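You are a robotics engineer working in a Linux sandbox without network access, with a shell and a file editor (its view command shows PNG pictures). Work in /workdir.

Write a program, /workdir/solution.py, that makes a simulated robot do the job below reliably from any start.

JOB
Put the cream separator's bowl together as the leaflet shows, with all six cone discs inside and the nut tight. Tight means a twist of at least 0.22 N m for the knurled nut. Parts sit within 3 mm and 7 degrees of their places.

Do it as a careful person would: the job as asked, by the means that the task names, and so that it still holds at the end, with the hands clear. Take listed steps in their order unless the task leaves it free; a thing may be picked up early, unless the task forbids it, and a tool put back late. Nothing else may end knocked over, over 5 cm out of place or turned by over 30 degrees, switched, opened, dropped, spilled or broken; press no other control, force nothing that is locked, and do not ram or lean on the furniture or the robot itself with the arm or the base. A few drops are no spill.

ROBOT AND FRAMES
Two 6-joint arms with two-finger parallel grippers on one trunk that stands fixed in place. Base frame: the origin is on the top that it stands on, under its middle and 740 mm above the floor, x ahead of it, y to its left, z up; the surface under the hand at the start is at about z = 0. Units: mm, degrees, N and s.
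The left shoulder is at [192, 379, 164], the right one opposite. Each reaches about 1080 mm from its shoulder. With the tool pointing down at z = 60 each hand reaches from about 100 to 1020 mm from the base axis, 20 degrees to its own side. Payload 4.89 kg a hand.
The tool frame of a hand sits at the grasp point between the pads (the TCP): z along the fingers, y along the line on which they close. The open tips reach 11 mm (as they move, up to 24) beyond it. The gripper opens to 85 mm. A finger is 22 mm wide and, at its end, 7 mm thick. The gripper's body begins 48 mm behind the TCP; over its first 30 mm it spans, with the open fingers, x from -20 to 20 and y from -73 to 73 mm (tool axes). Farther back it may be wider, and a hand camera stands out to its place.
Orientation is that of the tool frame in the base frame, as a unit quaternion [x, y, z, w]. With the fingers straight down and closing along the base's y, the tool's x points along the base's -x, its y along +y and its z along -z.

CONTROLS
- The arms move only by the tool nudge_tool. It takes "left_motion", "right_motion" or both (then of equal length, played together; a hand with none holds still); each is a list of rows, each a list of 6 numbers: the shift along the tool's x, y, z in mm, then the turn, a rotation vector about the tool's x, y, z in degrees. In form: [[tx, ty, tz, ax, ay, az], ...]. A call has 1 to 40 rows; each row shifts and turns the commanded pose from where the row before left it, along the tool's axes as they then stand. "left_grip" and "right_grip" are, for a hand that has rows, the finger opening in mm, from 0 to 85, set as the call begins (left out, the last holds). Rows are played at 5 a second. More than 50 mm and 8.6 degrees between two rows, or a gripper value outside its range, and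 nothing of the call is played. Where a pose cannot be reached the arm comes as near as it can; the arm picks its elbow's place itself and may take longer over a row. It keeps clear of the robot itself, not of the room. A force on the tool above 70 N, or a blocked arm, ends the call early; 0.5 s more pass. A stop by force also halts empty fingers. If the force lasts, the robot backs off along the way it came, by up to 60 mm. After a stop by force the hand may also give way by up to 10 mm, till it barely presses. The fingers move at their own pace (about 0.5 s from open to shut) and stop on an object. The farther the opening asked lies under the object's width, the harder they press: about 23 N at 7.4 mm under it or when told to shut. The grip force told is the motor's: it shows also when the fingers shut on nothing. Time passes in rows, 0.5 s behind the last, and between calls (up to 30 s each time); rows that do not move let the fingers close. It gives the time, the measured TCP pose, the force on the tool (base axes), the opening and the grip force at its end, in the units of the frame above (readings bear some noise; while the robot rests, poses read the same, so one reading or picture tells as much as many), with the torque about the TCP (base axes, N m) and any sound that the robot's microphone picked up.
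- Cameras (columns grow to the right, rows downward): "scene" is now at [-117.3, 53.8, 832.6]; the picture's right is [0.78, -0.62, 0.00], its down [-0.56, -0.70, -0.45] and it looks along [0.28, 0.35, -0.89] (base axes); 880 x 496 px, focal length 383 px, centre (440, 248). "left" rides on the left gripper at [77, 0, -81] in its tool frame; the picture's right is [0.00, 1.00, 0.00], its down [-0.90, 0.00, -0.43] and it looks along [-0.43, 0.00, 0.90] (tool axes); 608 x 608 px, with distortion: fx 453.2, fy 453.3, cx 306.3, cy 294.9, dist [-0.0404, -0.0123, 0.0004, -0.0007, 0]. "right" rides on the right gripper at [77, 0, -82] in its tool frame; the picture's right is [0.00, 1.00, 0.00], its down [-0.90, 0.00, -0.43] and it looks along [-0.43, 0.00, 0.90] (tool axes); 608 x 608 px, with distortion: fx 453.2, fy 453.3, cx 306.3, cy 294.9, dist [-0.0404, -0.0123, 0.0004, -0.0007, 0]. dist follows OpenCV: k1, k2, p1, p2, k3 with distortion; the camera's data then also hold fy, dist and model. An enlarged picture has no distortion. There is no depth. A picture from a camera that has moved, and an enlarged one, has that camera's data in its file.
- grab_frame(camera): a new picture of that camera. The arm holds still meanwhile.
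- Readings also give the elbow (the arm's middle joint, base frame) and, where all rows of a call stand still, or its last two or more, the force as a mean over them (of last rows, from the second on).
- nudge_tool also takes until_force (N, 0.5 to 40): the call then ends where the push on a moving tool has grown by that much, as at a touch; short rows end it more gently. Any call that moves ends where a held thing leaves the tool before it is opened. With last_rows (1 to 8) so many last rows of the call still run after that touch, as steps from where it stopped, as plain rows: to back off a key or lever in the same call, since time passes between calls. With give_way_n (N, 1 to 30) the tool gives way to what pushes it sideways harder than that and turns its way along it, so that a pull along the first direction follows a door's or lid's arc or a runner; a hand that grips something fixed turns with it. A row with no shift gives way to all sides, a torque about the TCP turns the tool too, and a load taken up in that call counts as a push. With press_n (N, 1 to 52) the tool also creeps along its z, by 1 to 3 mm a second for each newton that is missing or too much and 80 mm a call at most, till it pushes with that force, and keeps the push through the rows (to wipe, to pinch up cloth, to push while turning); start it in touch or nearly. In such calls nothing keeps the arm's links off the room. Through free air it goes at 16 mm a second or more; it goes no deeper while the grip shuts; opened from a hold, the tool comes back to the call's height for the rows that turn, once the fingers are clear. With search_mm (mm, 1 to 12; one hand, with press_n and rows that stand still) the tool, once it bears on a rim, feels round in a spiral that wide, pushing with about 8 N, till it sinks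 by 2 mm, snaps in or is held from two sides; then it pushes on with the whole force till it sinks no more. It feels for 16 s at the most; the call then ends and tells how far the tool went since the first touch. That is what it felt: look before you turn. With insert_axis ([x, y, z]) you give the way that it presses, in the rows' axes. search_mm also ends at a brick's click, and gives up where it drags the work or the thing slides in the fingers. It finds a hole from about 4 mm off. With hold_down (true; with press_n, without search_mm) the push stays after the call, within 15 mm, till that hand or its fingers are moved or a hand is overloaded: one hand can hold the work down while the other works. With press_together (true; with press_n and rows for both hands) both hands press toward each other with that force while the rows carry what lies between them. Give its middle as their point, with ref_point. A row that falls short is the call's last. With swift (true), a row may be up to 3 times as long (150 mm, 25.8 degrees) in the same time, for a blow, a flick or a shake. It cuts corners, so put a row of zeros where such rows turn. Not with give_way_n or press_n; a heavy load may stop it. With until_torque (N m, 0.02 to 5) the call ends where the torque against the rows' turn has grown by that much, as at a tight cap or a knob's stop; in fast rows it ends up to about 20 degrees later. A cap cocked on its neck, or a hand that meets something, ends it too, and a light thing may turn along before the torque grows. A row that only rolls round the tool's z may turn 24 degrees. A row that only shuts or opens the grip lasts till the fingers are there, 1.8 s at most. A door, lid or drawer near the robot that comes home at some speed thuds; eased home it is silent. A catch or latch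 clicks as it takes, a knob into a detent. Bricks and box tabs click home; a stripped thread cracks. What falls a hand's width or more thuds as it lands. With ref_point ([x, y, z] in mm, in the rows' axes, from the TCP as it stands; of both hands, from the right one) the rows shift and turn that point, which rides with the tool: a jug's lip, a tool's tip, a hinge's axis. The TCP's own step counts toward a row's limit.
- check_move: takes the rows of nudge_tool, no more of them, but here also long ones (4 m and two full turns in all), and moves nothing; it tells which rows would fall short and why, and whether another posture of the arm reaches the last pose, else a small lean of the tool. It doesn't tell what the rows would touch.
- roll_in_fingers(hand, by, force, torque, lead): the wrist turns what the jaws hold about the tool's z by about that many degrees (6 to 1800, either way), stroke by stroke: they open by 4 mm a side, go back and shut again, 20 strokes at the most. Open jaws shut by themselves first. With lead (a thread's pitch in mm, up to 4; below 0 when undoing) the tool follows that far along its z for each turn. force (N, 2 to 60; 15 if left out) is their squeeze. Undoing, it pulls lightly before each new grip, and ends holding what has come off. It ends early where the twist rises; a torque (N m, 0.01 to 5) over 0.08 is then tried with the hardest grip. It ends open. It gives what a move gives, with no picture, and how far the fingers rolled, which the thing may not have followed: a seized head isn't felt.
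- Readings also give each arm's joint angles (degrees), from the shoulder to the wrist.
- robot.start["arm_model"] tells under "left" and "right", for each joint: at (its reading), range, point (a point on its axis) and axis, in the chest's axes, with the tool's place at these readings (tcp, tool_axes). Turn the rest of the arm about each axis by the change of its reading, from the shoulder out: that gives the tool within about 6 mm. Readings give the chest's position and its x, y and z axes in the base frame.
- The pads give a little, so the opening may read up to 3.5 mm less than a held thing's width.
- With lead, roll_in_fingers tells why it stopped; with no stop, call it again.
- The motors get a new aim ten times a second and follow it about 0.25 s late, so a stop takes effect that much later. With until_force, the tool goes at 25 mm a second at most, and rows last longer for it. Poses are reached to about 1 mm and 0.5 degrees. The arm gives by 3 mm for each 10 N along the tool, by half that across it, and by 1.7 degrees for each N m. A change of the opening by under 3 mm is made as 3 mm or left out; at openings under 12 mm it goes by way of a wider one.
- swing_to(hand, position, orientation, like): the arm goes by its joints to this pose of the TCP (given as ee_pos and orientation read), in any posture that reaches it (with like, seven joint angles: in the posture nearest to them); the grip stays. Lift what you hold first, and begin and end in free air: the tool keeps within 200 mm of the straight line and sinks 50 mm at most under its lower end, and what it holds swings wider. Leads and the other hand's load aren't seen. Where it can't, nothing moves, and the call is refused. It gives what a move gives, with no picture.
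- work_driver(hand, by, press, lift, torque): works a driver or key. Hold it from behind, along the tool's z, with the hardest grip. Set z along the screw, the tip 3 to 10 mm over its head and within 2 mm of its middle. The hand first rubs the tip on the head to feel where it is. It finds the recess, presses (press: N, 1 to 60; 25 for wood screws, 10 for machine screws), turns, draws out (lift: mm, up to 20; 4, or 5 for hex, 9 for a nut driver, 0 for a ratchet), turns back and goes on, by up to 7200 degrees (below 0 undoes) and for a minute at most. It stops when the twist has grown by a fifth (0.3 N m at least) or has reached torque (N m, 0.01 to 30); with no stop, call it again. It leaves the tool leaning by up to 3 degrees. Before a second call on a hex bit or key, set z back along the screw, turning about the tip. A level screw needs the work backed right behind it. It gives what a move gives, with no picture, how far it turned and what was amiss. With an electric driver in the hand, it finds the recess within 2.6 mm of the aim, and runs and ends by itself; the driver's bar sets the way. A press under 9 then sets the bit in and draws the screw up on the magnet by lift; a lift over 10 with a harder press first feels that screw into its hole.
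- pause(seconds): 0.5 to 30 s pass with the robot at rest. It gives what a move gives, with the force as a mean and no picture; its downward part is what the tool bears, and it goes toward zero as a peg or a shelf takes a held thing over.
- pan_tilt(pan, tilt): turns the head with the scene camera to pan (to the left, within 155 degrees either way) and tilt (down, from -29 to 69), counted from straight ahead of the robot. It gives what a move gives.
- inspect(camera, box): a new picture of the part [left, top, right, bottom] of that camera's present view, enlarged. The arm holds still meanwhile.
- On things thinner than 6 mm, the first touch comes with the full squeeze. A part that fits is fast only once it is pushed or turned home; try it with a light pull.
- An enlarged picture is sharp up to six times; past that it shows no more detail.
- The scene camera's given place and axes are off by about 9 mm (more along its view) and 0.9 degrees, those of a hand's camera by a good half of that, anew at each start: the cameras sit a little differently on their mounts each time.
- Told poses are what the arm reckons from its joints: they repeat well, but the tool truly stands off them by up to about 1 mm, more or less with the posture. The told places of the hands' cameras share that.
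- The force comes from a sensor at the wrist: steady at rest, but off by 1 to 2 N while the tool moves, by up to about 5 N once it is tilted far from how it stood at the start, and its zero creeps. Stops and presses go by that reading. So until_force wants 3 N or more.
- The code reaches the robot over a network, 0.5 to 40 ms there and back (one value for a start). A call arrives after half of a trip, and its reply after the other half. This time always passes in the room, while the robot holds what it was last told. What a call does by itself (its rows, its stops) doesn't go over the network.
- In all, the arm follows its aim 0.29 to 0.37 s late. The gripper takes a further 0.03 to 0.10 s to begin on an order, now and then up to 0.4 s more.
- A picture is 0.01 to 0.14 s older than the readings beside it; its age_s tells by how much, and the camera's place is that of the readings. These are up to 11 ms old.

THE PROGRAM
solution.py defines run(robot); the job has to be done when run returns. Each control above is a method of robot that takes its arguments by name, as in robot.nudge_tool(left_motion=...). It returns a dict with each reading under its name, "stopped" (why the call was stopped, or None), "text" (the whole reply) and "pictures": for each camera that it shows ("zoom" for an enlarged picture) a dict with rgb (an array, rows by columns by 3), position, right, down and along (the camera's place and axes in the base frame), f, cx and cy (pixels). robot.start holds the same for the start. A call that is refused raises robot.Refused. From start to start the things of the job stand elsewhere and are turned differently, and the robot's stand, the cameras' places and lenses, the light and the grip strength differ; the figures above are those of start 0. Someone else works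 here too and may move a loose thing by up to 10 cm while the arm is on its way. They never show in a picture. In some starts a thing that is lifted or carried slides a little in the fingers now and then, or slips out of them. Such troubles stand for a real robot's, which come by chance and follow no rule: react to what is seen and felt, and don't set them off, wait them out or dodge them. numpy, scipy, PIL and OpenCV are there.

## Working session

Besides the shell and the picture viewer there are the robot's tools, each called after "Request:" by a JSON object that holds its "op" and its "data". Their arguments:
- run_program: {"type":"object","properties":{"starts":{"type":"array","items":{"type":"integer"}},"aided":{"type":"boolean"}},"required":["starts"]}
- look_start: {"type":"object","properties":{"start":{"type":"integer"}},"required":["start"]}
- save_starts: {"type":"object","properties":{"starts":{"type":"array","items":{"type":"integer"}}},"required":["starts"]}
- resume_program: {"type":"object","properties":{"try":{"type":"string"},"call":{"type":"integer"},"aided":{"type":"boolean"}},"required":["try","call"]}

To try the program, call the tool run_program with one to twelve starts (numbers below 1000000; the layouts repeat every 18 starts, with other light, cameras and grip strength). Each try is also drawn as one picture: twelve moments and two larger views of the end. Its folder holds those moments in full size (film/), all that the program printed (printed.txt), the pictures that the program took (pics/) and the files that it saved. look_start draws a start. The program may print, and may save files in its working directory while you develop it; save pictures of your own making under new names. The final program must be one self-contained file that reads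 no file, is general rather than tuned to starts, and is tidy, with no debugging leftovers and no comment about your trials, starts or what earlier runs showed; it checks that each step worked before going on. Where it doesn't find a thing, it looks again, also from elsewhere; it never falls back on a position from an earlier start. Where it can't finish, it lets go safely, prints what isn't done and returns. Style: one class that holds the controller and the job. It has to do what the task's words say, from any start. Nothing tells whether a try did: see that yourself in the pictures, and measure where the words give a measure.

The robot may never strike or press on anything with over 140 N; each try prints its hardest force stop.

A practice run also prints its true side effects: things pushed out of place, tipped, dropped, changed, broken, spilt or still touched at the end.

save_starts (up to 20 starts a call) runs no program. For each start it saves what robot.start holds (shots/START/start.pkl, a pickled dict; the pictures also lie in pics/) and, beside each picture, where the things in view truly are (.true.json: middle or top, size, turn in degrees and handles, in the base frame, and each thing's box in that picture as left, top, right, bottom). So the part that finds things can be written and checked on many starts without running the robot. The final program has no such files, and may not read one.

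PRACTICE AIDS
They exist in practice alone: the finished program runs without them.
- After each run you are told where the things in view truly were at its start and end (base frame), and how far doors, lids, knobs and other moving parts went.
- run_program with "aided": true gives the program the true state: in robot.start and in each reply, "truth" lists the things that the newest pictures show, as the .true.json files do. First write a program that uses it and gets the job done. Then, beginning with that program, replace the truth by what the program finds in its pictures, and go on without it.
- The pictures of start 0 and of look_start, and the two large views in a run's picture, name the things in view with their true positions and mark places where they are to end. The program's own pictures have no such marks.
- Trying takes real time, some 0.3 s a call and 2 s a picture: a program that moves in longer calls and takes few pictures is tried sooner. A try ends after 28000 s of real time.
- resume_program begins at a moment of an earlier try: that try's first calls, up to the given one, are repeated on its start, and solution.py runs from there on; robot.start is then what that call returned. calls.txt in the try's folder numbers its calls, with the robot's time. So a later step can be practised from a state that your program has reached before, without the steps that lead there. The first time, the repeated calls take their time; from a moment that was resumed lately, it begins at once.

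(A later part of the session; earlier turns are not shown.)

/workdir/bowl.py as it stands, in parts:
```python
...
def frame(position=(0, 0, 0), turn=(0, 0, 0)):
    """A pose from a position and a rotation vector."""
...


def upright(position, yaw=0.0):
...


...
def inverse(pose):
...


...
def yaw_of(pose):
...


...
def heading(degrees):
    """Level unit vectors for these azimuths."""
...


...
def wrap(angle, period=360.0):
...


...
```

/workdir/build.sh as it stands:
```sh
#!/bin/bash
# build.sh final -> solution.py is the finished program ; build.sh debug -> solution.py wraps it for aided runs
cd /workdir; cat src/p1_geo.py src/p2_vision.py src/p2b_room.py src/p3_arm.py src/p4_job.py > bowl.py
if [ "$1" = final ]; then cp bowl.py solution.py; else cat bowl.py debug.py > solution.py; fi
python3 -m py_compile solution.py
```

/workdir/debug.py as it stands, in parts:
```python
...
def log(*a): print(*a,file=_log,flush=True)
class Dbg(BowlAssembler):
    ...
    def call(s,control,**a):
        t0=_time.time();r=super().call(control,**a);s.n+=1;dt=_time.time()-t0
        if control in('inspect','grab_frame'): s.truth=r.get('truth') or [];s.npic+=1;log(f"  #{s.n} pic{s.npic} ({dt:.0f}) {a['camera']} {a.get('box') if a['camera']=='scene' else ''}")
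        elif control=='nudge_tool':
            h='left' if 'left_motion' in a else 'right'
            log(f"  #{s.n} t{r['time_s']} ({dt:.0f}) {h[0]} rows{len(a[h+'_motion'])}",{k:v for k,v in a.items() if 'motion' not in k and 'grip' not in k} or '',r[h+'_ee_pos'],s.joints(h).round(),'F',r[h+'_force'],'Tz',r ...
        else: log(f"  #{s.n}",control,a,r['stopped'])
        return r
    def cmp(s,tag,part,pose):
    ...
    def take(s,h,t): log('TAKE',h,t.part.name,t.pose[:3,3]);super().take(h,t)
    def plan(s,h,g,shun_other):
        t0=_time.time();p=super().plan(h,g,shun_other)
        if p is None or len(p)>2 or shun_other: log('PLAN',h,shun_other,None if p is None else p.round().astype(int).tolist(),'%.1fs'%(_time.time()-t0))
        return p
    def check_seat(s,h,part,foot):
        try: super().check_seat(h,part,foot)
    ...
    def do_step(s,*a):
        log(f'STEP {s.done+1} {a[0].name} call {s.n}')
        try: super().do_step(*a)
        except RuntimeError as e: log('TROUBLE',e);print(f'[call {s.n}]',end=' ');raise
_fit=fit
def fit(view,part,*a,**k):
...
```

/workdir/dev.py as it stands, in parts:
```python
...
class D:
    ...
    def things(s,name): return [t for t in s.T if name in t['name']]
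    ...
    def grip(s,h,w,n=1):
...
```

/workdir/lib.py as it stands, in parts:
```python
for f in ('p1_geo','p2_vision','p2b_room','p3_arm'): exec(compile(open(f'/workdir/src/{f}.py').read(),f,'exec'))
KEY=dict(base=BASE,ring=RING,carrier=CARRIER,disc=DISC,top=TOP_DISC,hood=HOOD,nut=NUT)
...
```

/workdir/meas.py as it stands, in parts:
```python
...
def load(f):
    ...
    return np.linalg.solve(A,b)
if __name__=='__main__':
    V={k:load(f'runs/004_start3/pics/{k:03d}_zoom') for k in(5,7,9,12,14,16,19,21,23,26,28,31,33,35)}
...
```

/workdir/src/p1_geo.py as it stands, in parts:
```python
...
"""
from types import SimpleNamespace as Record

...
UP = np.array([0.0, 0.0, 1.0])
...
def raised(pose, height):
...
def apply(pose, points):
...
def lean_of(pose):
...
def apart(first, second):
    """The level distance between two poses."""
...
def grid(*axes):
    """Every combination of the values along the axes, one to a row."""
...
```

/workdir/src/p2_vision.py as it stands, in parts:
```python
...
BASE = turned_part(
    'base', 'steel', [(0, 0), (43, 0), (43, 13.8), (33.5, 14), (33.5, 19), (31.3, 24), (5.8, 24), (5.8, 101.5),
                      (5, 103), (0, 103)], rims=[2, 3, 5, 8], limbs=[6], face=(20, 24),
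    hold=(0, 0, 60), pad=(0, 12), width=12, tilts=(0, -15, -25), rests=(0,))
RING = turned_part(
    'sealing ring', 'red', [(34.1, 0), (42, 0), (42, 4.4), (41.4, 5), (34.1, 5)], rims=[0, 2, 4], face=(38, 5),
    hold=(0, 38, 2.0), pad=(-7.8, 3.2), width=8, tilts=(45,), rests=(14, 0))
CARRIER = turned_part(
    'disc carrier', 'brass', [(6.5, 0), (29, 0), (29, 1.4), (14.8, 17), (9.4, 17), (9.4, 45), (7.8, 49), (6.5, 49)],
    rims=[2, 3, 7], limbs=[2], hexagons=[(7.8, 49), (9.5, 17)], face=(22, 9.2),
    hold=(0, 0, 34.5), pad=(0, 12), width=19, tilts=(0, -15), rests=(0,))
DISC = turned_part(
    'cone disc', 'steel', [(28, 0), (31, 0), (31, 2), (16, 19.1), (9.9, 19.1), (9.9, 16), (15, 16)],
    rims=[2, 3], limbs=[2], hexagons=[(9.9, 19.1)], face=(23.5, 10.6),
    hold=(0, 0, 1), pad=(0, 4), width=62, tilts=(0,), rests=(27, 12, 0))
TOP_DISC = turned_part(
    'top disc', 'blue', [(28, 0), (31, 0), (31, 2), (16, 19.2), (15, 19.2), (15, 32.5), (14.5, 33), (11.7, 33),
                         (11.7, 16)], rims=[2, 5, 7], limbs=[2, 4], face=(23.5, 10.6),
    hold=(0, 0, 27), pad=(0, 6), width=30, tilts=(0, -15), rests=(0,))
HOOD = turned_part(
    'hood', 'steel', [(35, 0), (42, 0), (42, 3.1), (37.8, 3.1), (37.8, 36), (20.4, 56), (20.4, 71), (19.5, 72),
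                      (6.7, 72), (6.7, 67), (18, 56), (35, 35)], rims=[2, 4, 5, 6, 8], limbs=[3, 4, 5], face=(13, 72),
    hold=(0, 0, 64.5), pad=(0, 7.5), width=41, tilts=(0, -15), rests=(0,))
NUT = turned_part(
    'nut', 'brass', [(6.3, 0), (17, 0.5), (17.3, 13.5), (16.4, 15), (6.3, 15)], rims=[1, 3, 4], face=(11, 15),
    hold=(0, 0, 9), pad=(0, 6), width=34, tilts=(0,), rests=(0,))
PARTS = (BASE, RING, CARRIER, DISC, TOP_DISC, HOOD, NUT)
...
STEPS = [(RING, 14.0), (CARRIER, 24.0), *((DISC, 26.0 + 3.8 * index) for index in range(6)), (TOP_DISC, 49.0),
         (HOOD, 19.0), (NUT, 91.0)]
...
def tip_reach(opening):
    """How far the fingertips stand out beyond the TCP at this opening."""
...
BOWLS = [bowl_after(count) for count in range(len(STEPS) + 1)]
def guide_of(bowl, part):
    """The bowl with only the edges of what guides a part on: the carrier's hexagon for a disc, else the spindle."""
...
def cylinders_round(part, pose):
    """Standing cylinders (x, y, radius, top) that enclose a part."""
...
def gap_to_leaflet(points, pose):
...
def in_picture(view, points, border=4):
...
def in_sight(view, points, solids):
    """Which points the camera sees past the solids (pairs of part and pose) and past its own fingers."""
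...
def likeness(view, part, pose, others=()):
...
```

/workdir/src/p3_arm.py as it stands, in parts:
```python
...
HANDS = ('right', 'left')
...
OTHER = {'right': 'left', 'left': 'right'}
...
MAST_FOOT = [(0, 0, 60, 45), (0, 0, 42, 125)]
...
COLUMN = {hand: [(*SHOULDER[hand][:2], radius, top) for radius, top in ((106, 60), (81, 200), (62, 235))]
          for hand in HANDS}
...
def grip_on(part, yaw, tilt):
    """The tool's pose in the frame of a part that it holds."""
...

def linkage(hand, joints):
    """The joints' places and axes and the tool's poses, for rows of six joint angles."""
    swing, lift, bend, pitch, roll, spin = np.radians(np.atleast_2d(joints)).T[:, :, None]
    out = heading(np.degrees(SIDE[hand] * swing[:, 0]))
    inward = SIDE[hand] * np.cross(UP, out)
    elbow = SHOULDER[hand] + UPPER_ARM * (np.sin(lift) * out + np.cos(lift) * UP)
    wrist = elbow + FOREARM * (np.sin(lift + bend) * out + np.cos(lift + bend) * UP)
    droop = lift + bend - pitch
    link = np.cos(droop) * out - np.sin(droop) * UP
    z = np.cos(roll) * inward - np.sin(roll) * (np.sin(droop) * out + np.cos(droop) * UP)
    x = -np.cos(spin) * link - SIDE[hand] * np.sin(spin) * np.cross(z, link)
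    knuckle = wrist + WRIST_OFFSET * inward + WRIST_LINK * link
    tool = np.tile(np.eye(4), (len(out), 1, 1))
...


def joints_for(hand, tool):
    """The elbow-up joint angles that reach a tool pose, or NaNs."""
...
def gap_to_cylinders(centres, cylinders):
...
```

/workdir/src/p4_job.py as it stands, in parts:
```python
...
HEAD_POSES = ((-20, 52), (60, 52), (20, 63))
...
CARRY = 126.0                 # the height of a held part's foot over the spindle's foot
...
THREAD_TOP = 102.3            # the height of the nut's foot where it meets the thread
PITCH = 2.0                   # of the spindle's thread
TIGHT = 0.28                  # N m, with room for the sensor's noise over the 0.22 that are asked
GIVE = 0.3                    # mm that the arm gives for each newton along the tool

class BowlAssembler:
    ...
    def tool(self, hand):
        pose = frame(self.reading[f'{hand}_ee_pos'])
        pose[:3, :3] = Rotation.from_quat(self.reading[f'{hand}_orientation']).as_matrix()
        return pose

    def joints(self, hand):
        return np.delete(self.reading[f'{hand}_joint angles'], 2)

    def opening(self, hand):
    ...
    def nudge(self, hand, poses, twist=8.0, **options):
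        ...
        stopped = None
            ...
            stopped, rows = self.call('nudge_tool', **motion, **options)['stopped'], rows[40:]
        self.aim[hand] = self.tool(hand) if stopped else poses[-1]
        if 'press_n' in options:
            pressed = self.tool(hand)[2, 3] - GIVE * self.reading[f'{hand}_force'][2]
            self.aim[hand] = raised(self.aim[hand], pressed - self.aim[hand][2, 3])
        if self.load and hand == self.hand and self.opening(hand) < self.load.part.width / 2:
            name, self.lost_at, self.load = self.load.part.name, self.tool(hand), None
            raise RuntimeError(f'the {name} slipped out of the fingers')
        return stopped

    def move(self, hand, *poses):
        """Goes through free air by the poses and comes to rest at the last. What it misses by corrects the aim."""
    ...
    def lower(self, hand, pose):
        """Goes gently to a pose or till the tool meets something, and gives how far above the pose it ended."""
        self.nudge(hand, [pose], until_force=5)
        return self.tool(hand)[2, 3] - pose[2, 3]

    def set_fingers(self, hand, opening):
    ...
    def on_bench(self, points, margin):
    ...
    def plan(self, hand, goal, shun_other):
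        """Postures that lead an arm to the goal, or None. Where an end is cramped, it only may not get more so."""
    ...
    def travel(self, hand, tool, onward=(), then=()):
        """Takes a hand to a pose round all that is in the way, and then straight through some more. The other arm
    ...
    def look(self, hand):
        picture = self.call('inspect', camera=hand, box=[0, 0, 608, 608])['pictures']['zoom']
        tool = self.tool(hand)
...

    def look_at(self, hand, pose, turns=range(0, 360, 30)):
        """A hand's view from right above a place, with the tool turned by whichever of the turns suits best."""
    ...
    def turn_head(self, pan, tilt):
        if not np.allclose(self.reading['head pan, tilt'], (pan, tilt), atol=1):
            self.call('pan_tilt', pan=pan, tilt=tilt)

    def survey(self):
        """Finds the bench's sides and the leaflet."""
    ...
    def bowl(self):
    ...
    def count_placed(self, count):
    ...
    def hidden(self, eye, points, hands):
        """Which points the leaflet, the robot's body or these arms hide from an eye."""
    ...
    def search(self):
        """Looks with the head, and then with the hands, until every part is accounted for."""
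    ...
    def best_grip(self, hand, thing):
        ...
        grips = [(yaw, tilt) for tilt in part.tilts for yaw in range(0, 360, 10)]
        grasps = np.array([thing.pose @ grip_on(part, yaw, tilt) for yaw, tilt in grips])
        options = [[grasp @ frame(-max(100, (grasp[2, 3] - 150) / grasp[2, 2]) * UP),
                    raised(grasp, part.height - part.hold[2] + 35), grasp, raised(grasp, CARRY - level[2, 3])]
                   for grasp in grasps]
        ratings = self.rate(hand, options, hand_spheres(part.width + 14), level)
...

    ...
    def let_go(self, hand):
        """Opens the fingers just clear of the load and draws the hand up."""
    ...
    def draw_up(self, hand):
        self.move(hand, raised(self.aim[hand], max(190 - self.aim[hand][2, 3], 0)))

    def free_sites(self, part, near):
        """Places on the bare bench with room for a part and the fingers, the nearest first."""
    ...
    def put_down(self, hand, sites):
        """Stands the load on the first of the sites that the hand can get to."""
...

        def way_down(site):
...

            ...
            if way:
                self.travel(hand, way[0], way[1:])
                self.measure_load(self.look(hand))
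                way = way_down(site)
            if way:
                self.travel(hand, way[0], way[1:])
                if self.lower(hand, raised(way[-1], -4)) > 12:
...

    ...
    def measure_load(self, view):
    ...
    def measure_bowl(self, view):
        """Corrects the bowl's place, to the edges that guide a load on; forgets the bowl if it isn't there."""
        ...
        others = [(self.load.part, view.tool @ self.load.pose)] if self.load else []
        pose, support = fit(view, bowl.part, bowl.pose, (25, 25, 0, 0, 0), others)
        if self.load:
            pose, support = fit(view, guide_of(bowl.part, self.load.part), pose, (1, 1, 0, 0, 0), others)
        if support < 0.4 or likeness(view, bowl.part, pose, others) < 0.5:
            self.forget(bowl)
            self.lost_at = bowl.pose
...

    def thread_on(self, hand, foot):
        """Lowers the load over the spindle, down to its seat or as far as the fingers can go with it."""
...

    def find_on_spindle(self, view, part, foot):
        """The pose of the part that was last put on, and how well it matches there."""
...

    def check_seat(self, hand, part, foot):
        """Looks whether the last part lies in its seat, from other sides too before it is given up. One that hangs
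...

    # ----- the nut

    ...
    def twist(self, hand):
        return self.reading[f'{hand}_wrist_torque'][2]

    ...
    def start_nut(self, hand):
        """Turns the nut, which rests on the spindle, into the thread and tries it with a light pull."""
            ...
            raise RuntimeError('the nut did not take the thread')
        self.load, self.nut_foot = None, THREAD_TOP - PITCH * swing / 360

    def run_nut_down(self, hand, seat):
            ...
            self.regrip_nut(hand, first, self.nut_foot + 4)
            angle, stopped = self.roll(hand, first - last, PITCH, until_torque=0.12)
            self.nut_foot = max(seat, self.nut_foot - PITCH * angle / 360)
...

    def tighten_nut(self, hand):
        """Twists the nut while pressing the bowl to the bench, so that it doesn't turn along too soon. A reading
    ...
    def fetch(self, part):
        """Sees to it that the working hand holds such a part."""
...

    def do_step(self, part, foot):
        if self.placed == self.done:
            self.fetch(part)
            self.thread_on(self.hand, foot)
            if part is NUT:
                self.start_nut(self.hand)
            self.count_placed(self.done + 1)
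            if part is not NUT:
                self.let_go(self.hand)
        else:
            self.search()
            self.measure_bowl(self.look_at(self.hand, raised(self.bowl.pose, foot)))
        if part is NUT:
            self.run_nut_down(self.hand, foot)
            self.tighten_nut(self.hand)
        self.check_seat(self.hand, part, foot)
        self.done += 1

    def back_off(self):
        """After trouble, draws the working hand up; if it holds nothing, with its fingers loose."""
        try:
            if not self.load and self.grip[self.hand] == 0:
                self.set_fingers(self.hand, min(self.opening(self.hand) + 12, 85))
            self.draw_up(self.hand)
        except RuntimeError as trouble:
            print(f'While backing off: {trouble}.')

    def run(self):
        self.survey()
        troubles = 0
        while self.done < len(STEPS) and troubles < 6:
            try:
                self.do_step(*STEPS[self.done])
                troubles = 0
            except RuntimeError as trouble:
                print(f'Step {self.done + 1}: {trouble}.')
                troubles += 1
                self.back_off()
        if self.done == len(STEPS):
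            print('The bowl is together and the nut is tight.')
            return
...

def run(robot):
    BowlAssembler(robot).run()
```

```bash
cd /workdir && python3 - <<'EOF'
p='src/p4_job.py';s=open(p).read()
def rep(a,b,cnt=1):
    global s
    assert s.count(a)>=1,a
    s=s.replace(a,b) if cnt==0 else s.replace(a,b,cnt)
rep("""        if self.load and hand == self.hand and self.opening(hand) < self.load.part.width / 2:
            name, self.lost_at, self.load = self.load.part.name, self.tool(hand), None
            raise RuntimeError(f'the {name} slipped out of the fingers')
        return stopped
""","""        self.check_hold()
        return stopped

    def check_hold(self):
        \"\"\"Notices a lost load. One that was lost over the bowl is first looked for on the spindle.\"\"\"
        if self.load and self.opening(self.hand) < self.load.part.width - 5:
            part, self.lost_at, self.load = self.load.part, self.tool(self.hand) @ self.load.pose, None
            if self.bowl and part is STEPS[self.done][0] and apart(self.lost_at, self.bowl.pose) < 45:
                self.count_placed(self.done + 1)
            raise RuntimeError(f'the {part.name} slipped out of the fingers')
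""")
rep("""            self.aim[hand] = self.tool(hand)
            if reply['stopped']:""","""            self.aim[hand] = self.tool(hand)
            self.check_hold()
            if reply['stopped']:""")
rep("""        grasps = np.array([thing.pose @ grip_on(part, yaw, tilt) for yaw, tilt in grips])
""","""        grasps = np.array([thing.pose @ grip_on(part, yaw, tilt) for yaw, tilt in grips])
        if abs(level[2, 3] - part.rests[0]) > 3:
            grasps[:, 2, 3] += max(dip_of(part) - 0.5, 0)
""")
rep("""        pose, support = fit(view, bowl.part, bowl.pose, (25, 25, 0, 0, 0), others)
        if self.load:
            pose, support = fit(view, guide_of(bowl.part, self.load.part), pose, (1, 1, 0, 0, 0), others)
        if support < 0.4 or likeness(view, bowl.part, pose, others) < 0.5:
""","""        shapes = BOWLS[self.done:self.placed + 1]
        poses = [fit(view, shape, bowl.pose, (25, 25, 0, 0, 0), others)[0] for shape in shapes]
        scores = [likeness(view, shape, pose, others) for shape, pose in zip(shapes, poses)]
        pose, support = poses[np.argmax(scores)], 1.0
        if self.load:
            pose, support = fit(view, guide_of(bowl.part, self.load.part), pose, (1, 1, 0, 0, 0), others)
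        if support < 0.4 or max(scores) < 0.5:
""")
a=s.index("    def find_on_spindle(");b=s.index("    # ----- the nut")
s=s[:a]+'''    def find_last_part(self, hand, part, foot):
        """The pose of the part last put on, and whether it lies at this height. Looks from more sides if it doesn't
        seem to; a part that isn't on the spindle at all counts as lost."""
        for turns in (range(0, 360, 30), range(60, 301, 30), range(60, 301, 30)):
            view = self.look_at(hand, raised(self.bowl.pose, foot), turns)
            self.measure_bowl(view)
            seat, others = raised(self.bowl.pose, foot), [(BOWLS[self.done], self.bowl.pose)]
            poses = [fit(view, part, raised(seat, rise), spread, others, pivot=part.height / 2 * UP)[0]
                     for rise, spread in ((0, (2, 2, 6, 6, 6)), (14, (5, 5, 16, 14, 14)))]
            scores = [likeness(view, part, pose, others) - doubt for pose, doubt in zip(poses, (0, 0.05))]
            pose = poses[np.argmax(scores)]
            offset = pose[:3, 3] - seat[:3, 3]
            if max(scores) > 0.55 and np.abs(offset).max() < 2.5 and lean_of(pose) < 5:
                return pose, True
        if max(scores) > 0.55 and (offset[2] > 0 or part is NUT):
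            return pose, False
        self.count_placed(self.done)
        self.lost_at, self.nut_foot = self.bowl.pose, None
        raise RuntimeError(f'the {part.name} is not on the spindle')

'''+s[b:]
rep("""        self.load, self.nut_foot = None, THREAD_TOP - PITCH * swing / 360
""","""        self.nut_foot = THREAD_TOP - PITCH * swing / 360
""")
a=s.index("    def do_step(");b=s.index("def run(robot)")
s=s[:a]+'''    def do_step(self, part, foot):
        if self.placed == self.done:
            self.fetch(part)
            self.thread_on(self.hand, foot)
            if part is NUT:
                self.start_nut(self.hand)
            self.count_placed(self.done + 1)
            self.let_go(self.hand)
        self.search()
        if self.nut_foot is not None:
            pose, as_reckoned = self.find_last_part(self.hand, NUT, self.nut_foot)
            self.nut_foot = self.nut_foot if as_reckoned else pose[2, 3]
            self.run_nut_down(self.hand, foot)
            self.tighten_nut(self.hand)
        pose, seated = self.find_last_part(self.hand, part, foot)
        if not seated:
            if self.nut_foot is None:
                self.count_placed(self.done)
                self.things.append(Record(part=part, pose=pose, score=2.0))
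            raise RuntimeError(f'the {part.name} does not lie in its seat')
        self.done += 1

    def back_off(self, put_down):
        """After trouble, draws the working hand up with its load or with loose fingers, and may put the load down."""
        try:
            if not self.load and self.grip[self.hand] == 0:
                self.set_fingers(self.hand, min(self.opening(self.hand) + 12, 85))
            self.draw_up(self.hand)
            if self.load and put_down:
                self.put_down(self.hand, self.free_sites(self.load.part, self.tool(self.hand)))
        except RuntimeError as trouble:
            print(f'While backing off: {trouble}.')

    def run(self):
        self.survey()
        troubles = 0
        while self.done < len(STEPS) and troubles < MOST_TROUBLES:
            try:
                self.do_step(*STEPS[self.done])
                troubles = 0
            except RuntimeError as trouble:
                print(f'Step {self.done + 1}: {trouble}.')
                troubles += 1
                self.back_off(put_down=troubles % 4 == 0)
        if self.done == len(STEPS):
            print('The bowl is together and the nut is tight.')
        else:
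            print('Not done:', ', '.join(part.name for part, _ in STEPS[self.done:]))


'''+s[b:]
rep("GIVE = 0.3 ","MOST_TROUBLES = 12            # how often one step is tried\nGIVE = 0.3 ")
rep("""                self.travel(hand, way[0], way[1:])
                self.measure_load(self.look(hand))
                way = way_down(site)
""","""                self.travel(hand, way[0], way[1:])
                with suppress(RuntimeError):
                    self.measure_load(self.look(hand))
                way = way_down(site)
""")
rep("""        self.move(hand, raised(self.aim[hand], max(190 - self.aim[hand][2, 3], 0)))""",
"""        rise = 190 - self.aim[hand][2, 3]
        if self.load and hand == self.hand:
            rise = max(rise, CARRY - (self.aim[hand] @ self.load.pose)[2, 3])
        self.move(hand, raised(self.aim[hand], max(rise, 0)))""")
open(p,'w').write(s)
p='src/p1_geo.py';s=open(p).read()
rep("from types import","from contextlib import suppress\nfrom types import")
open(p,'w').write(s)
p='src/p3_arm.py';s=open(p).read()
rep('''def linkage(hand, joints):''','''def dip_of(part):
    """How far the fingertips reach below the foot of a part that they hold."""
    return -apply(grip_on(part, 0, part.tilts[0]), grid([-11, 11], [0], [tip_reach(part.width)]))[:, 2].min()


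def linkage(hand, joints):''')
open(p,'w').write(s)
p='debug.py';s=open(p).read()
a=s.index("    def check_seat(");b=s.index("    def do_step(")
s=s[:a]+'''    def find_last_part(s,h,part,foot):
        try:
            r=super().find_last_part(h,part,foot);s.cmp(f'SEAT {r[1]} want {foot:.1f}',part,r[0]);return r
        finally: log('ONBOWL',[(t['name'][:9],t['foot_top_z'][0],t['tilt']) for t in s.truth if s.bowl and np.hypot(*(np.array(t['centre'][:2])-s.bowl.pose[:2,3]))<30])
'''+s[b:]
s=s.replace("""        except RuntimeError as e: log('TROUBLE',e);""","""        except RuntimeError as e: log('TROUBLE',e,'| truth',[(t['name'][:9],t['centre'],t['tilt']) for t in s.truth]);""")
s=s.replace("'w',r[h+'_gripper_width'],","'w',r[h+'_gripper_width'],r[h+'_grip_force'],").replace("(r['stopped'] or '')[:130]","(r['stopped'] or '').replace('stopped in ','').replace('the force on the tool changed by as much as was asked','TOUCH').split('; the commanded')[0][:130]")
s=s.replace("log(f\"  #{s.n}\",control,a,r['stopped'])","log(f\"  #{s.n}\",control,a if control!='swing_to' else np.array(a['like']).round(),r['stopped'])")
open(p,'w').write(s)
EOF
./build.sh debug; python3 -c "
exec(open('lib.py').read());print([(p.name,round(dip_of(p),1)) for p in PARTS],[b.hold for b in BOWLS])
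import pickle
d=pickle.load(open('runs/017_start108/data.pkl','rb'));print([ (t['name'],t['centre']) for t in d['start']['truth']]);print(type(d['wide'][0]),d['wide'][0].keys() if hasattr(d['wide'][0],'keys') else len(d['wide'][0]));print(len(d['tiles']))"; ls -d runs/017* runs/018*; ls shots/0; nproc
```

```text
[('base', np.float64(-48.0)), ('sealing ring', np.float64(2.5)), ('disc carrier', np.float64(-22.5)), ('cone disc', np.float64(3.0)), ('top disc', np.float64(-21.0)), ('hood', np.float64(-57.0)), ('nut', np.float64(-3.0))] [(0, 0, 60), (0, 0, np.float64(60.0)), (0, 0, np.float64(87.0)), (0, 0, np.float64(87.0)), (0, 0, np.float64(87.0)), (0, 0, np.float64(87.0)), (0, 0, np.float64(87.0)), (0, 0, np.float64(87.0)), (0, 0, np.float64(87.0)), (0, 0, np.float64(96.0)), (0, 0, np.float64(100.0)), (0, 0, np.float64(100.0))]
[('separator bowl base', [309.0, 484.0, 52.0]), ('cone disc', [345.0, 382.0, 36.0]), ('cone disc', [413.0, 450.0, 36.0]), ('cone disc', [481.0, 518.0, 36.0]), ('cone disc', [413.0, 314.0, 36.0]), ('cone disc', [481.0, 382.0, 36.0]), ('cone disc', [549.0, 450.0, 36.0]), ('disc carrier', [134.0, 245.0, 25.0]), ('top disc', [259.0, 308.0, 17.0]), ('sealing ring', [247.0, 120.0, 17.0]), ('bowl hood', [52.0, 127.0, 36.0]), ('knurled nut', [170.0, 46.0, 8.0]), ('leaflet', [534.0, 48.0, 133.0])]
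<class 'dict'> dict_keys(['position', 'right', 'down', 'along', 'f', 'cx', 'cy', 'age_s', 'rgb'])
6
runs/017_start108
runs/017_start109
runs/017_start110
runs/017_start111
runs/017_start112
runs/017_start113
runs/017_start114
runs/017_start115
runs/018_start117
runs/018_start118
runs/018_start119
runs/018_start120
runs/018_start121
runs/018_start122
runs/018_start123
runs/018_start124
runs/018_start125
runs/018_start134
pics
start.pkl
2
```

```bash
cd /workdir && cat > fake.py <<'EOF'
"""kinematic stand-in for the simulator: tests planning only. usage: fake.py seed layout..."""
import sys,pickle,glob,os,time,traceback
os.environ['OMP_NUM_THREADS']=os.environ['OPENBLAS_NUM_THREADS']='1'
exec(compile(''.join(open(f'/workdir/src/{f}.py').read() for f in ('p1_geo','p2_vision','p2b_room','p3_arm','p4_job')),'bowl','exec'))
np.set_printoptions(precision=0,suppress=True,linewidth=200)
TN={'separator bowl base':BASE,'sealing ring':RING,'disc carrier':CARRIER,'cone disc':DISC,'top disc':TOP_DISC,'bowl hood':HOOD,'knurled nut':NUT}
DATA={int(f.split('start')[1].split('/')[0])%18:f for f in glob.glob('/workdir/runs/01[78]_*/data.pkl')}
V=os.environ.get('V')
class Robot:
    class Refused(Exception): pass
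    def __init__(s,layout,seed):
        s.d=pickle.load(open(DATA[layout],'rb'));s.rng=np.random.default_rng(seed*100+layout);st=s.d['start'];s.seed=seed
        tr={}
        for t in st['truth']+[t for _,ts in s.d['tiles'] for t in ts]: tr[t['name'],tuple(t['centre'])]=t
        s.obj=[Record(part=TN[t['name']],pose=upright((*t['centre'][:2],TN[t['name']].rests[0]),t['yaw'] if TN[t['name']].hexagons else 0)) for t in tr.values() if t['name'] in TN]
        assert len(s.obj)==12,len(s.obj)
        s.base=next(o for o in s.obj if o.part is BASE);s.on=[]
        s.q={h:np.delete(st[h+'_joint angles'],2) for h in HANDS};s.w={h:85. for h in HANDS};s.held=None;s.head=(0,0);s.t=0;s.calls=0
        s.cmd={h:linkage(h,s.q[h]).tool[0] for h in HANDS};s.start=s.read();s.turned=0;s.events=[];s.moves=list(s.rng.uniform(10,500,2 if seed else 0))
    def read(s,stopped=None):
        r={'stopped':stopped,'head pan, tilt':s.head,'time_s':s.t};s.calls+=1
        for h in HANDS:
            T=linkage(h,s.q[h]).tool[0]
            r.update({h+'_ee_pos':T[:3,3],h+'_orientation':Rotation.from_matrix(T[:3,:3]).as_quat(),h+'_joint angles':np.insert(s.q[h],2,0),h+'_gripper_width':s.w[h],h+'_force':[0,0,-6 if s.held and s.held[1].part is NUT else 0],h+'_wrist_torque':[0,0,.4*(s.w[h]<40)]})
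        return r
    def someone(s):
        if not s.moves or s.t<min(s.moves): return
        tools=[linkage(h,s.q[h]).tool[0] for h in HANDS]
        loose=[o for o in s.obj if all(o is not x for x in s.on) and o.part not in(DISC,RING) and all(np.linalg.norm(t[:3,3]-o.pose[:3,3])>230 for t in tools)]
        loose+=[o for o in loose if o is s.base]*2
        if not loose: return
        s.moves.remove(min(s.moves));o=loose[s.rng.integers(len(loose))];c=s.ctl
        for _ in range(100):
            p=o.pose[:3,3]+s.rng.uniform(50,100)*heading(s.rng.uniform(0,360))
            cyl=[k for x in s.obj if x is not o and all(x is not y for y in s.on) for k in cylinders_round(x.part,x.pose)]+c.fixtures+MAST_FOOT+COLUMN['left']+COLUMN['right']
            if gap_to_cylinders(p[None],cyl)[0]>o.part.radius+12 and gap_to_leaflet(p[None],c.leaflet)[0]>o.part.radius+12 and c.on_bench(p[None],60)[0]:
                d=frame(p-o.pose[:3,3]);s.events.append(f'{o.part.name}{o.pose[:2,3]}->{p[:2]}@{c.done}')
                for x in [o]+(s.on if o is s.base else []): x.pose=d@x.pose
                return
    def pan_tilt(s,pan,tilt): s.head=(pan,tilt);s.t+=1;return s.read()
    def wide(s): return s.d['wide'][HEAD_POSES.index(s.head)]
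    def grab_frame(s,camera): return {**s.read(),'pictures':{'scene':s.wide()}}
    def inspect(s,camera,box):
        s.t+=1
        if camera=='scene': w=s.wide();p={**w,'rgb':None,'size':np.array([box[2]-box[0],box[3]-box[1]]),'cx':w['cx']-box[0],'cy':w['cy']-box[1],'head':True}
        else: p=dict(rgb=None,size=np.array([608,608]),f=453.,cx=304,cy=304,head=False,hand=camera)
        return {**s.read(),'pictures':{'zoom':p}}
    def swing_to(s,hand,position,orientation,like):
        s.q[hand]=np.delete(like,2);s.cmd[hand]=linkage(hand,s.q[hand]).tool[0];s.t+=1.1;s.carry(hand);return s.read()
    def carry(s,h):
        if s.held and s.held[0]==h:
            new=s.cmd[h]@s.held[2]
            if s.held[1] is s.base:
                for x in s.on: x.pose=new@inverse(s.base.pose)@x.pose
            s.held[1].pose=new
    def nudge_tool(s,**a):
        h='left' if 'left_motion' in a else 'right';g=a[h+'_grip'];T=s.cmd[h];s.t+=.5+.2*len(a[h+'_motion']);s.someone()
        if g==0 and s.w[h]>0 and not(s.held and s.held[0]==h):
            near=[o for o in s.obj if all(o is not x for x in s.on[:10]) and apart(o.pose,T)<(50 if o.part is RING else 22) and T[2,3]<o.pose[2,3]+o.part.height+30]
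            o=max(near,key=lambda o:o.pose[2,3]) if near else None
            s.w[h]=o.part.width if o else 0.
            if o and all(o is not x for x in s.on): s.held=(h,o,inverse(T)@o.pose)
        elif g>0:
            s.w[h]=g
            if s.held and s.held[0]==h:
                o=s.held[1];s.held=None
                if o is not s.base and apart(o.pose,s.base.pose)<3: o.pose=upright((*s.base.pose[:2,3],STEPS[len(s.on)][1]+10*(o.part is NUT)),yaw_of(o.pose));s.on.append(o)
                else: o.pose=upright((*o.pose[:2,3],0),yaw_of(o.pose))
        for row in a[h+'_motion']:
            row=np.array(row);assert np.linalg.norm(row[:3])<=50 and np.linalg.norm(row[3:])<=24
            T=T@frame(row[:3],row[3:]);stop=None
            if s.held and s.held[0]==h and 'until_force' in a:
                o=s.held[1];p=T@s.held[2]
                floor=(THREAD_TOP if o.part is NUT else STEPS[len(s.on)][1]) if o is not s.base and apart(p,s.base.pose)<3 else 0
                if p[2,3]<floor: T=raised(T,floor-p[2,3]);stop='touch'
            if 'until_torque' in a:
                s.turned+=row[5];s.on[-1].pose[2,3]=max(91,101-s.turned/180)
                if s.turned>1800: stop='torque'
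            q=joints_for(h,T)
            if not np.isfinite(q).all(): s.events.append('UNREACHABLE');stop='short';break
            q[5]=s.q[h][5]+wrap(q[5]-s.q[h][5]);q[3]=s.q[h][3]+wrap(q[3]-s.q[h][3])
            if abs(q-s.q[h]).max()>40: s.events.append(f'JUMP{s.q[h]}{q}')
            if abs(q[5])>172: s.events.append(f'SPIN{q}')
            s.q[h]=q;s.cmd[h]=T;s.carry(h)
            if stop: break
        if V: print('   ',h[0],len(a[h+'_motion']),s.cmd[h][:3,3],s.q[h],s.w[h])
        return s.read(stop)
real_make_view=make_view
def make_view(p,pose=None,tool=None,opening=None):
    if p['rgb'] is not None: return real_make_view(p)
    if pose is None: pose=np.eye(4);pose[:3]=np.c_[p['right'],p['down'],p['along'],p['position']]
    return Record(size=p['size'],pose=pose,f=p['f'],centre=np.array([p['cx'],p['cy']]),tool=tool,opening=opening,head=p['head'],hand=p.get('hand'))
def real(part):
    if any(part is b for b in BOWLS) or part.name=='base': return [R.base]
    return [o for o in R.obj if o.part is part]
def visible(view,part,pose,share=.6):
    pts=apply(pose,part.radius*heading(np.arange(0,360,30)))
    ok=in_sight(view,pts,[]) & ~R.ctl.hidden(view.pose[:3,3],pts+10*UP,HANDS if view.head else [OTHER[view.hand]])
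    return ok.mean()>share
def detect(view,parts):
    out=[]
    for part in parts:
        for o in real(part):
            ext=np.vstack([part.radius*heading(np.arange(0,360,45)),part.height*UP])
            if all(o is not x for x in R.on) and o.pose[2,3]<30 and in_picture(view,apply(o.pose,ext)).all() and visible(view,part,o.pose):
                out.append(Record(part=part,pose=frame(R.err if view.head else (0,0,0))@o.pose,score=.8+.1*(not view.head)))
    return out
def fit(view,part,guess,spread,others=(),pivot=None):
    o=min(real(part),key=lambda o:np.linalg.norm(o.pose[:3,3]-guess[:3,3]))
    return (o.pose.copy(),.9) if apart(o.pose,guess)<spread[0]+4 else (guess,.2)
def likeness(view,part,pose,others=()):
    o=min(real(part),key=lambda o:np.linalg.norm(o.pose[:3,3]-pose[:3,3]))
    return .9 if np.linalg.norm(o.pose[:3,3]-pose[:3,3])<1 and visible(view,part,pose,.35) else .1
class Ctl(BowlAssembler):
    def survey(s):
        f=f'/tmp/survey{L}.pkl'
        if not os.path.exists(f):
            super().survey();pickle.dump((s.sides,s.leaflet,[Record(size=v.size,pose=v.pose,f=v.f,centre=v.centre) for v in s.head_views]),open(f,'wb'))
        s.sides,s.leaflet,s.head_views=pickle.load(open(f,'rb'))
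    def take(s,h,t):
        s.log.append(h[0].upper()+':'+t.part.name.split()[0][:4]);V and print('TAKE',h,t.part.name,t.pose[:3,3]);super().take(h,t)
    def put_down(s,h,sites): a=s.tool(h);super().put_down(h,sites);s.log.append(f'{a[:2,3]}->{s.things[-1].pose[:2,3]}')
    def look_from_elsewhere(s,*a): s.log.append('?');return super().look_from_elsewhere(*a)
if __name__=='__main__':
  seed=int(sys.argv[1])
  for L in (map(int,sys.argv[2:]) if sys.argv[2:] else range(18)):
    R=Robot(L,seed);R.err=np.r_[R.rng.normal(0,9,2),0];c=R.ctl=Ctl(R);c.log=[];t0=time.time()
    try: c.run()
    except Exception: traceback.print_exc()
    print(f'== L{L} seed{seed} done {c.done} sim {R.t:.0f} calls {R.calls} cpu {time.time()-t0:.0f}',' '.join(c.log),R.events,flush=True)
EOF
(python3 fake.py 0 0 1 2 3 4 5 6 7 8 > /tmp/f0.txt 2>&1 & python3 fake.py 0 9 10 11 12 13 14 15 16 17 > /tmp/f1.txt 2>&1; wait); cat /tmp/f0.txt /tmp/f1.txt | grep -v "^The bowl is" | uniq -c | cut -c1-330
```

```text
     12 Step 1: no clear way for the left hand.
      1 Not done: sealing ring, disc carrier, cone disc, cone disc, cone disc, cone disc, cone disc, cone disc, top disc, hood, nut
      1 == L0 seed0 done 0 sim 63 calls 47 cpu 12 ? ? L:seal L:seal L:seal L:seal L:seal L:seal L:seal L:seal L:seal L:seal L:seal L:seal []
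      4 Step 3: no clear way for the left hand.
     12 Step 7: no clear way for the left hand.
      1 Not done: cone disc, cone disc, top disc, hood, nut
      1 == L1 seed0 done 6 sim 249 calls 177 cpu 11 ? L:seal L:disc L:cone [413. 314.]->[320. 540.] L:cone L:cone L:cone L:cone L:cone [481. 518.]->[ 80. 140.] L:cone [ 80. 140.]->[ 80. 140.] L:cone [ 80. 140.]->[ 80. 140.] []
      1 == L2 seed0 done 11 sim 366 calls 246 cpu 12 ? R:seal R:disc R:cone R:cone R:cone R:cone R:cone R:cone R:top R:hood R:nut []
      1 Traceback (most recent call last):
      1   File "/workdir/fake.py", line 127, in <module>
      1     R=Robot(L,seed);R.err=np.r_[R.rng.normal(0,9,2),0];c=R.ctl=Ctl(R);c.log=[];t0=time.time()
      1   File "/workdir/fake.py", line 16, in __init__
      1     assert len(s.obj)==12,len(s.obj)
      1            ^^^^^^^^^^^^^^
      1 AssertionError: 10
      1 == L9 seed0 done 11 sim 408 calls 261 cpu 13 ? R:seal R:disc R:cone R:cone L:cone L:cone L:cone L:cone L:top L:hood L:nut []
      1 Traceback (most recent call last):
      1   File "/workdir/fake.py", line 127, in <module>
      1     R=Robot(L,seed);R.err=np.r_[R.rng.normal(0,9,2),0];c=R.ctl=Ctl(R);c.log=[];t0=time.time()
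      1   File "/workdir/fake.py", line 16, in __init__
      1     assert len(s.obj)==12,len(s.obj)
      1            ^^^^^^^^^^^^^^
      1 AssertionError: 11
```

```bash
cd /workdir && cat > mklayouts.py <<'EOF'
import pickle,glob,json,numpy as np
out={}
for f in glob.glob('/workdir/runs/01[78]_*/data.pkl'):
    L=int(f.split('start')[1].split('/')[0])%18;d=pickle.load(open(f,'rb'));ts=d['start']['truth']+[t for _,x in d['tiles'] for t in x]
    for j in glob.glob(f'shots/{L}/pics/*.true.json'):
        x=json.load(open(j));ts+=x if isinstance(x,list) else x['things']
    keep=[]
    for t in ts:
        if not any(k['name']==t['name'] and np.hypot(*(np.array(k['centre'])-t['centre'])[:2])<30 for k in keep): keep.append(t)
    out[L]=keep;print(L,len(keep),{t['name'].split()[-1]:t['centre'][:2] for t in keep if 'cone' not in t['name']} )
pickle.dump(out,open('layouts.pkl','wb'))
EOF
python3 mklayouts.py | sort -n | sed 's/\.0//g'
```

```text
0 13 {'base': [309, 484], 'carrier': [134, 245], 'disc': [259, 308], 'ring': [247, 120], 'hood': [52, 127], 'nut': [170, 46], 'leaflet': [534, 48]}
1 13 {'base': [323, 203], 'carrier': [255, 295], 'disc': [135, 248], 'ring': [247, 120], 'hood': [239, -40], 'nut': [103, 57], 'leaflet': [603, 153]}
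2 13 {'base': [108, 95], 'carrier': [343, 71], 'disc': [169, -68], 'ring': [340, -90], 'hood': [323, -244], 'nut': [226, 63], 'leaflet': [588, 76]}
3 12 {'base': [238, 136], 'carrier': [101, 195], 'disc': [179, -138], 'ring': [340, 10], 'hood': [358, -210], 'nut': [81, 104], 'leaflet': [589, 153]}
4 13 {'base': [140, 316], 'carrier': [352, 157], 'disc': [129, 10], 'ring': [247, 118], 'hood': [81, 112], 'nut': [297, 205], 'leaflet': [554, 81]}
5 13 {'base': [342, 220], 'carrier': [163, 175], 'disc': [79, 281], 'ring': [247, 120], 'hood': [112, 57], 'nut': [199, -31], 'leaflet': [505, 40]}
6 13 {'base': [311, 245], 'carrier': [191, 380], 'disc': [82, 257], 'ring': [247, 120], 'hood': [186, 17], 'nut': [6, 177], 'leaflet': [534, 39]}
7 13 {'base': [282, 254], 'disc': [115, 169], 'ring': [247, 120], 'hood': [135, 9], 'nut': [20, 88], 'leaflet': [504, 37], 'carrier': [161, 336]}
8 12 {'disc': [-26, 193], 'ring': [247, 120], 'hood': [118, 227], 'nut': [278, 246], 'leaflet': [588, 142], 'carrier': [282, 492]}
9 13 {'base': [341, 196], 'carrier': [114, 157], 'disc': [15, 216], 'ring': [247, 120], 'hood': [223, 301], 'nut': [101, 49], 'leaflet': [562, 82]}
10 12 {'base': [273, 19], 'carrier': [184, -111], 'disc': [139, 37], 'ring': [340, -90], 'hood': [372, -333], 'nut': [282, -205], 'leaflet': [575, 122]}
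11 13 {'base': [310, 240], 'carrier': [188, 310], 'disc': [133, 76], 'ring': [247, 120], 'hood': [257, -69], 'nut': [164, 225], 'leaflet': [574, 120]}
12 12 {'base': [290, 284], 'carrier': [141, 253], 'disc': [349, 175], 'ring': [247, 120], 'hood': [161, -13], 'leaflet': [506, 54]}
13 12 {'base': [171, 162], 'carrier': [317, 148], 'disc': [178, 51], 'ring': [340, 10], 'hood': [299, -203], 'nut': [218, -46], 'leaflet': [572, 283]}
14 12 {'base': [315, 231], 'carrier': [206, 402], 'ring': [247, 120], 'hood': [230, -44], 'nut': [20, 258], 'leaflet': [567, 139]}
15 13 {'base': [324, 227], 'carrier': [466, 212], 'disc': [264, -12], 'ring': [247, 120], 'hood': [193, 296], 'nut': [122, 234], 'leaflet': [579, 106]}
16 13 {'carrier': [152, 313], 'disc': [289, 287], 'ring': [247, 120], 'hood': [181, -74], 'nut': [15, 278], 'leaflet': [520, 85], 'base': [232, 420]}
17 13 {'base': [157, 283], 'carrier': [248, 217], 'disc': [101, 137], 'ring': [212, 85], 'hood': [131, -62], 'nut': [-26, 105], 'leaflet': [442, -26]}
```

```bash
cd /workdir && cat >> mklayouts.py <<'EOF'
for L,n,c in ((8,'separator bowl base',[170,360,0]),(12,'knurled nut',[10,250,0]),(14,'top disc',[80,270,0])): out[L].append(dict(name=n,centre=c,yaw=0))
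for L in (3,10,13):
    d=np.array([t['centre'][:2] for t in out[L] if 'cone' in t['name']]);print(L,d.tolist())
    for x in set(d[:,0]):
        for y in set(d[:,1]):
            if abs(d-[x,y]).sum(1).min()>20: out[L].append(dict(name='cone disc',centre=[x,y,0],yaw=0));d=np.vstack([d,[x,y]])
pickle.dump(out,open('layouts.pkl','wb'))
EOF
python3 mklayouts.py | tail -3; python3 - <<'EOF'
s=open('/workdir/fake.py').read()
s=s.replace("""        tr={}
        for t in st['truth']+[t for _,ts in s.d['tiles'] for t in ts]: tr[t['name'],tuple(t['centre'])]=t
""","""        tr=dict(enumerate(pickle.load(open('/workdir/layouts.pkl','rb'))[layout]))
""")
s=s.replace("    def look_from_elsewhere(","""    def plan(s,h,g,shun_other):
        p=super().plan(h,g,shun_other)
        if V: print('PLAN',h,shun_other,s.joints(h),g,None if p is None else len(p))
        return p
    def look_from_elsewhere(""")
open('/workdir/fake.py','w').write(s)
EOF
cat > allfake.sh <<'EOF'
#!/bin/bash
cd /workdir; (for s in "$@"; do python3 fake.py $s 0 1 2 3 4 5 6 7 8; done > /tmp/f0.txt 2>&1 & for s in "$@"; do python3 fake.py $s 9 10 11 12 13 14 15 16 17; done > /tmp/f1.txt 2>&1; wait); cat /tmp/f0.txt /tmp/f1.txt | grep -v "^The bowl is\|^Not done" | uniq -c | sed 's/^ *//; s/cone/c/g' | cut -c1-260
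EOF
chmod +x allfake.sh; ./allfake.sh 0
```

```text
3 [[224.0, 264.0], [320.0, 264.0], [320.0, 360.0], [320.0, 456.0], [224.0, 360.0]]
10 [[224.0, 164.0], [224.0, 260.0], [320.0, 164.0], [320.0, 260.0], [320.0, 356.0]]
13 [[224.0, 264.0], [224.0, 360.0], [320.0, 264.0], [320.0, 360.0], [320.0, 456.0]]
12 Step 1: no clear way for the left hand.
1 == L0 seed0 done 0 sim 61 calls 42 cpu 8 ? ? L:seal L:seal L:seal L:seal L:seal L:seal L:seal L:seal L:seal L:seal L:seal L:seal []
4 Step 3: no clear way for the left hand.
12 Step 7: no clear way for the left hand.
1 == L1 seed0 done 6 sim 247 calls 172 cpu 8 ? L:seal L:disc L:c [413. 314.]->[320. 540.] L:c L:c L:c L:c L:c [481. 518.]->[ 80. 140.] L:c [ 80. 140.]->[ 80. 140.] L:c [ 80. 140.]->[ 80. 140.] []
1 == L2 seed0 done 11 sim 364 calls 241 cpu 10 ? R:seal R:disc R:c R:c R:c R:c R:c R:c R:top R:hood R:nut []
12 Step 8: neither hand can get at the c disc.
1 == L3 seed0 done 7 sim 238 calls 155 cpu 16 ? R:seal R:disc R:c R:c R:c R:c L:c []
12 Step 5: no clear way for the left hand.
1 == L4 seed0 done 4 sim 183 calls 111 cpu 20 ? ? R:base [142. 313.]->[200. -80.] R:seal R:disc R:c R:c L:c L:c L:c L:c L:c L:c L:c L:c L:c L:c L:c L:c []
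1 == L5 seed0 done 11 sim 422 calls 269 cpu 12 ? R:base [339. 219.]->[280. 240.] R:seal R:disc R:c R:c L:c L:c L:c L:c R:top R:hood R:nut ['JUMP[147. -30.  94.  64.  90.   3.][-209.  -30.   93.   62.   90.    2.]']
12 Step 1: the hood is no longer where it was seen.
1 == L6 seed0 done 0 sim 83 calls 70 cpu 15 ? ? ? R:seal R:seal R:seal R:seal R:seal R:seal R:seal R:seal R:seal R:seal R:seal R:seal []
12 Step 11: neither hand can get at the nut.
1 == L7 seed0 done 10 sim 304 calls 197 cpu 15 ? R:seal R:disc R:c R:c L:c L:c L:c L:c L:top L:hood []
12 Step 1: the base stands where neither hand can take it.
1 == L8 seed0 done 0 sim 25 calls 27 cpu 6 ? []
1 == L9 seed0 done 11 sim 406 calls 256 cpu 10 ? R:seal R:disc R:c R:c L:c L:c L:c L:c L:top L:hood L:nut []
1 == L10 seed0 done 11 sim 380 calls 249 cpu 13 ? R:seal R:disc R:c R:c R:c R:c R:c R:c R:top R:hood R:nut []
1 == L11 seed0 done 11 sim 396 calls 255 cpu 13 R:seal R:disc R:c R:c L:c L:c L:c L:c L:top L:hood R:nut []
1 == L12 seed0 done 11 sim 389 calls 252 cpu 11 L:seal L:disc L:c L:c L:c L:c L:c L:c L:top L:hood R:nut []
12 Step 1: the disc carrier is no longer where it was seen.
1 == L13 seed0 done 0 sim 61 calls 65 cpu 16 ? R:seal R:seal R:seal R:seal R:seal R:seal R:seal R:seal R:seal R:seal R:seal R:seal []
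12 Step 4: no clear way for the left hand.
1 == L14 seed0 done 3 sim 153 calls 101 cpu 21 ? ? R:base [312. 233.]->[300. 240.] R:seal R:disc R:c L:c L:c L:c L:c L:c L:c L:c L:c L:c L:c L:c L:c []
1 == L15 seed0 done 11 sim 410 calls 255 cpu 13 ? R:seal L:disc L:c L:c L:c L:c L:c L:c L:top L:hood R:nut []
1 == L16 seed0 done 11 sim 494 calls 288 cpu 15 ? ? ? ? ? ? R:base [233. 417.]->[100. 160.] R:seal R:disc R:c L:c L:c L:c L:c L:c L:top L:hood R:nut ['JUMP[148. -31.  95.  64.  90.  -2.][-208.  -31.   94.   63.   90.   -1.]']
1 Step 1: no clear way for the left hand.
11 Step 1: no clear way for the right hand.
1 == L17 seed0 done 0 sim 143 calls 100 cpu 50 ? ? ? ? R:base [157. 283.]->[  60. -160.] R:seal [180. 107.]->[140. 240.] R:seal [150. 278.]->[140. 280.] R:seal [162. 312.]->[180. 300.] []
```

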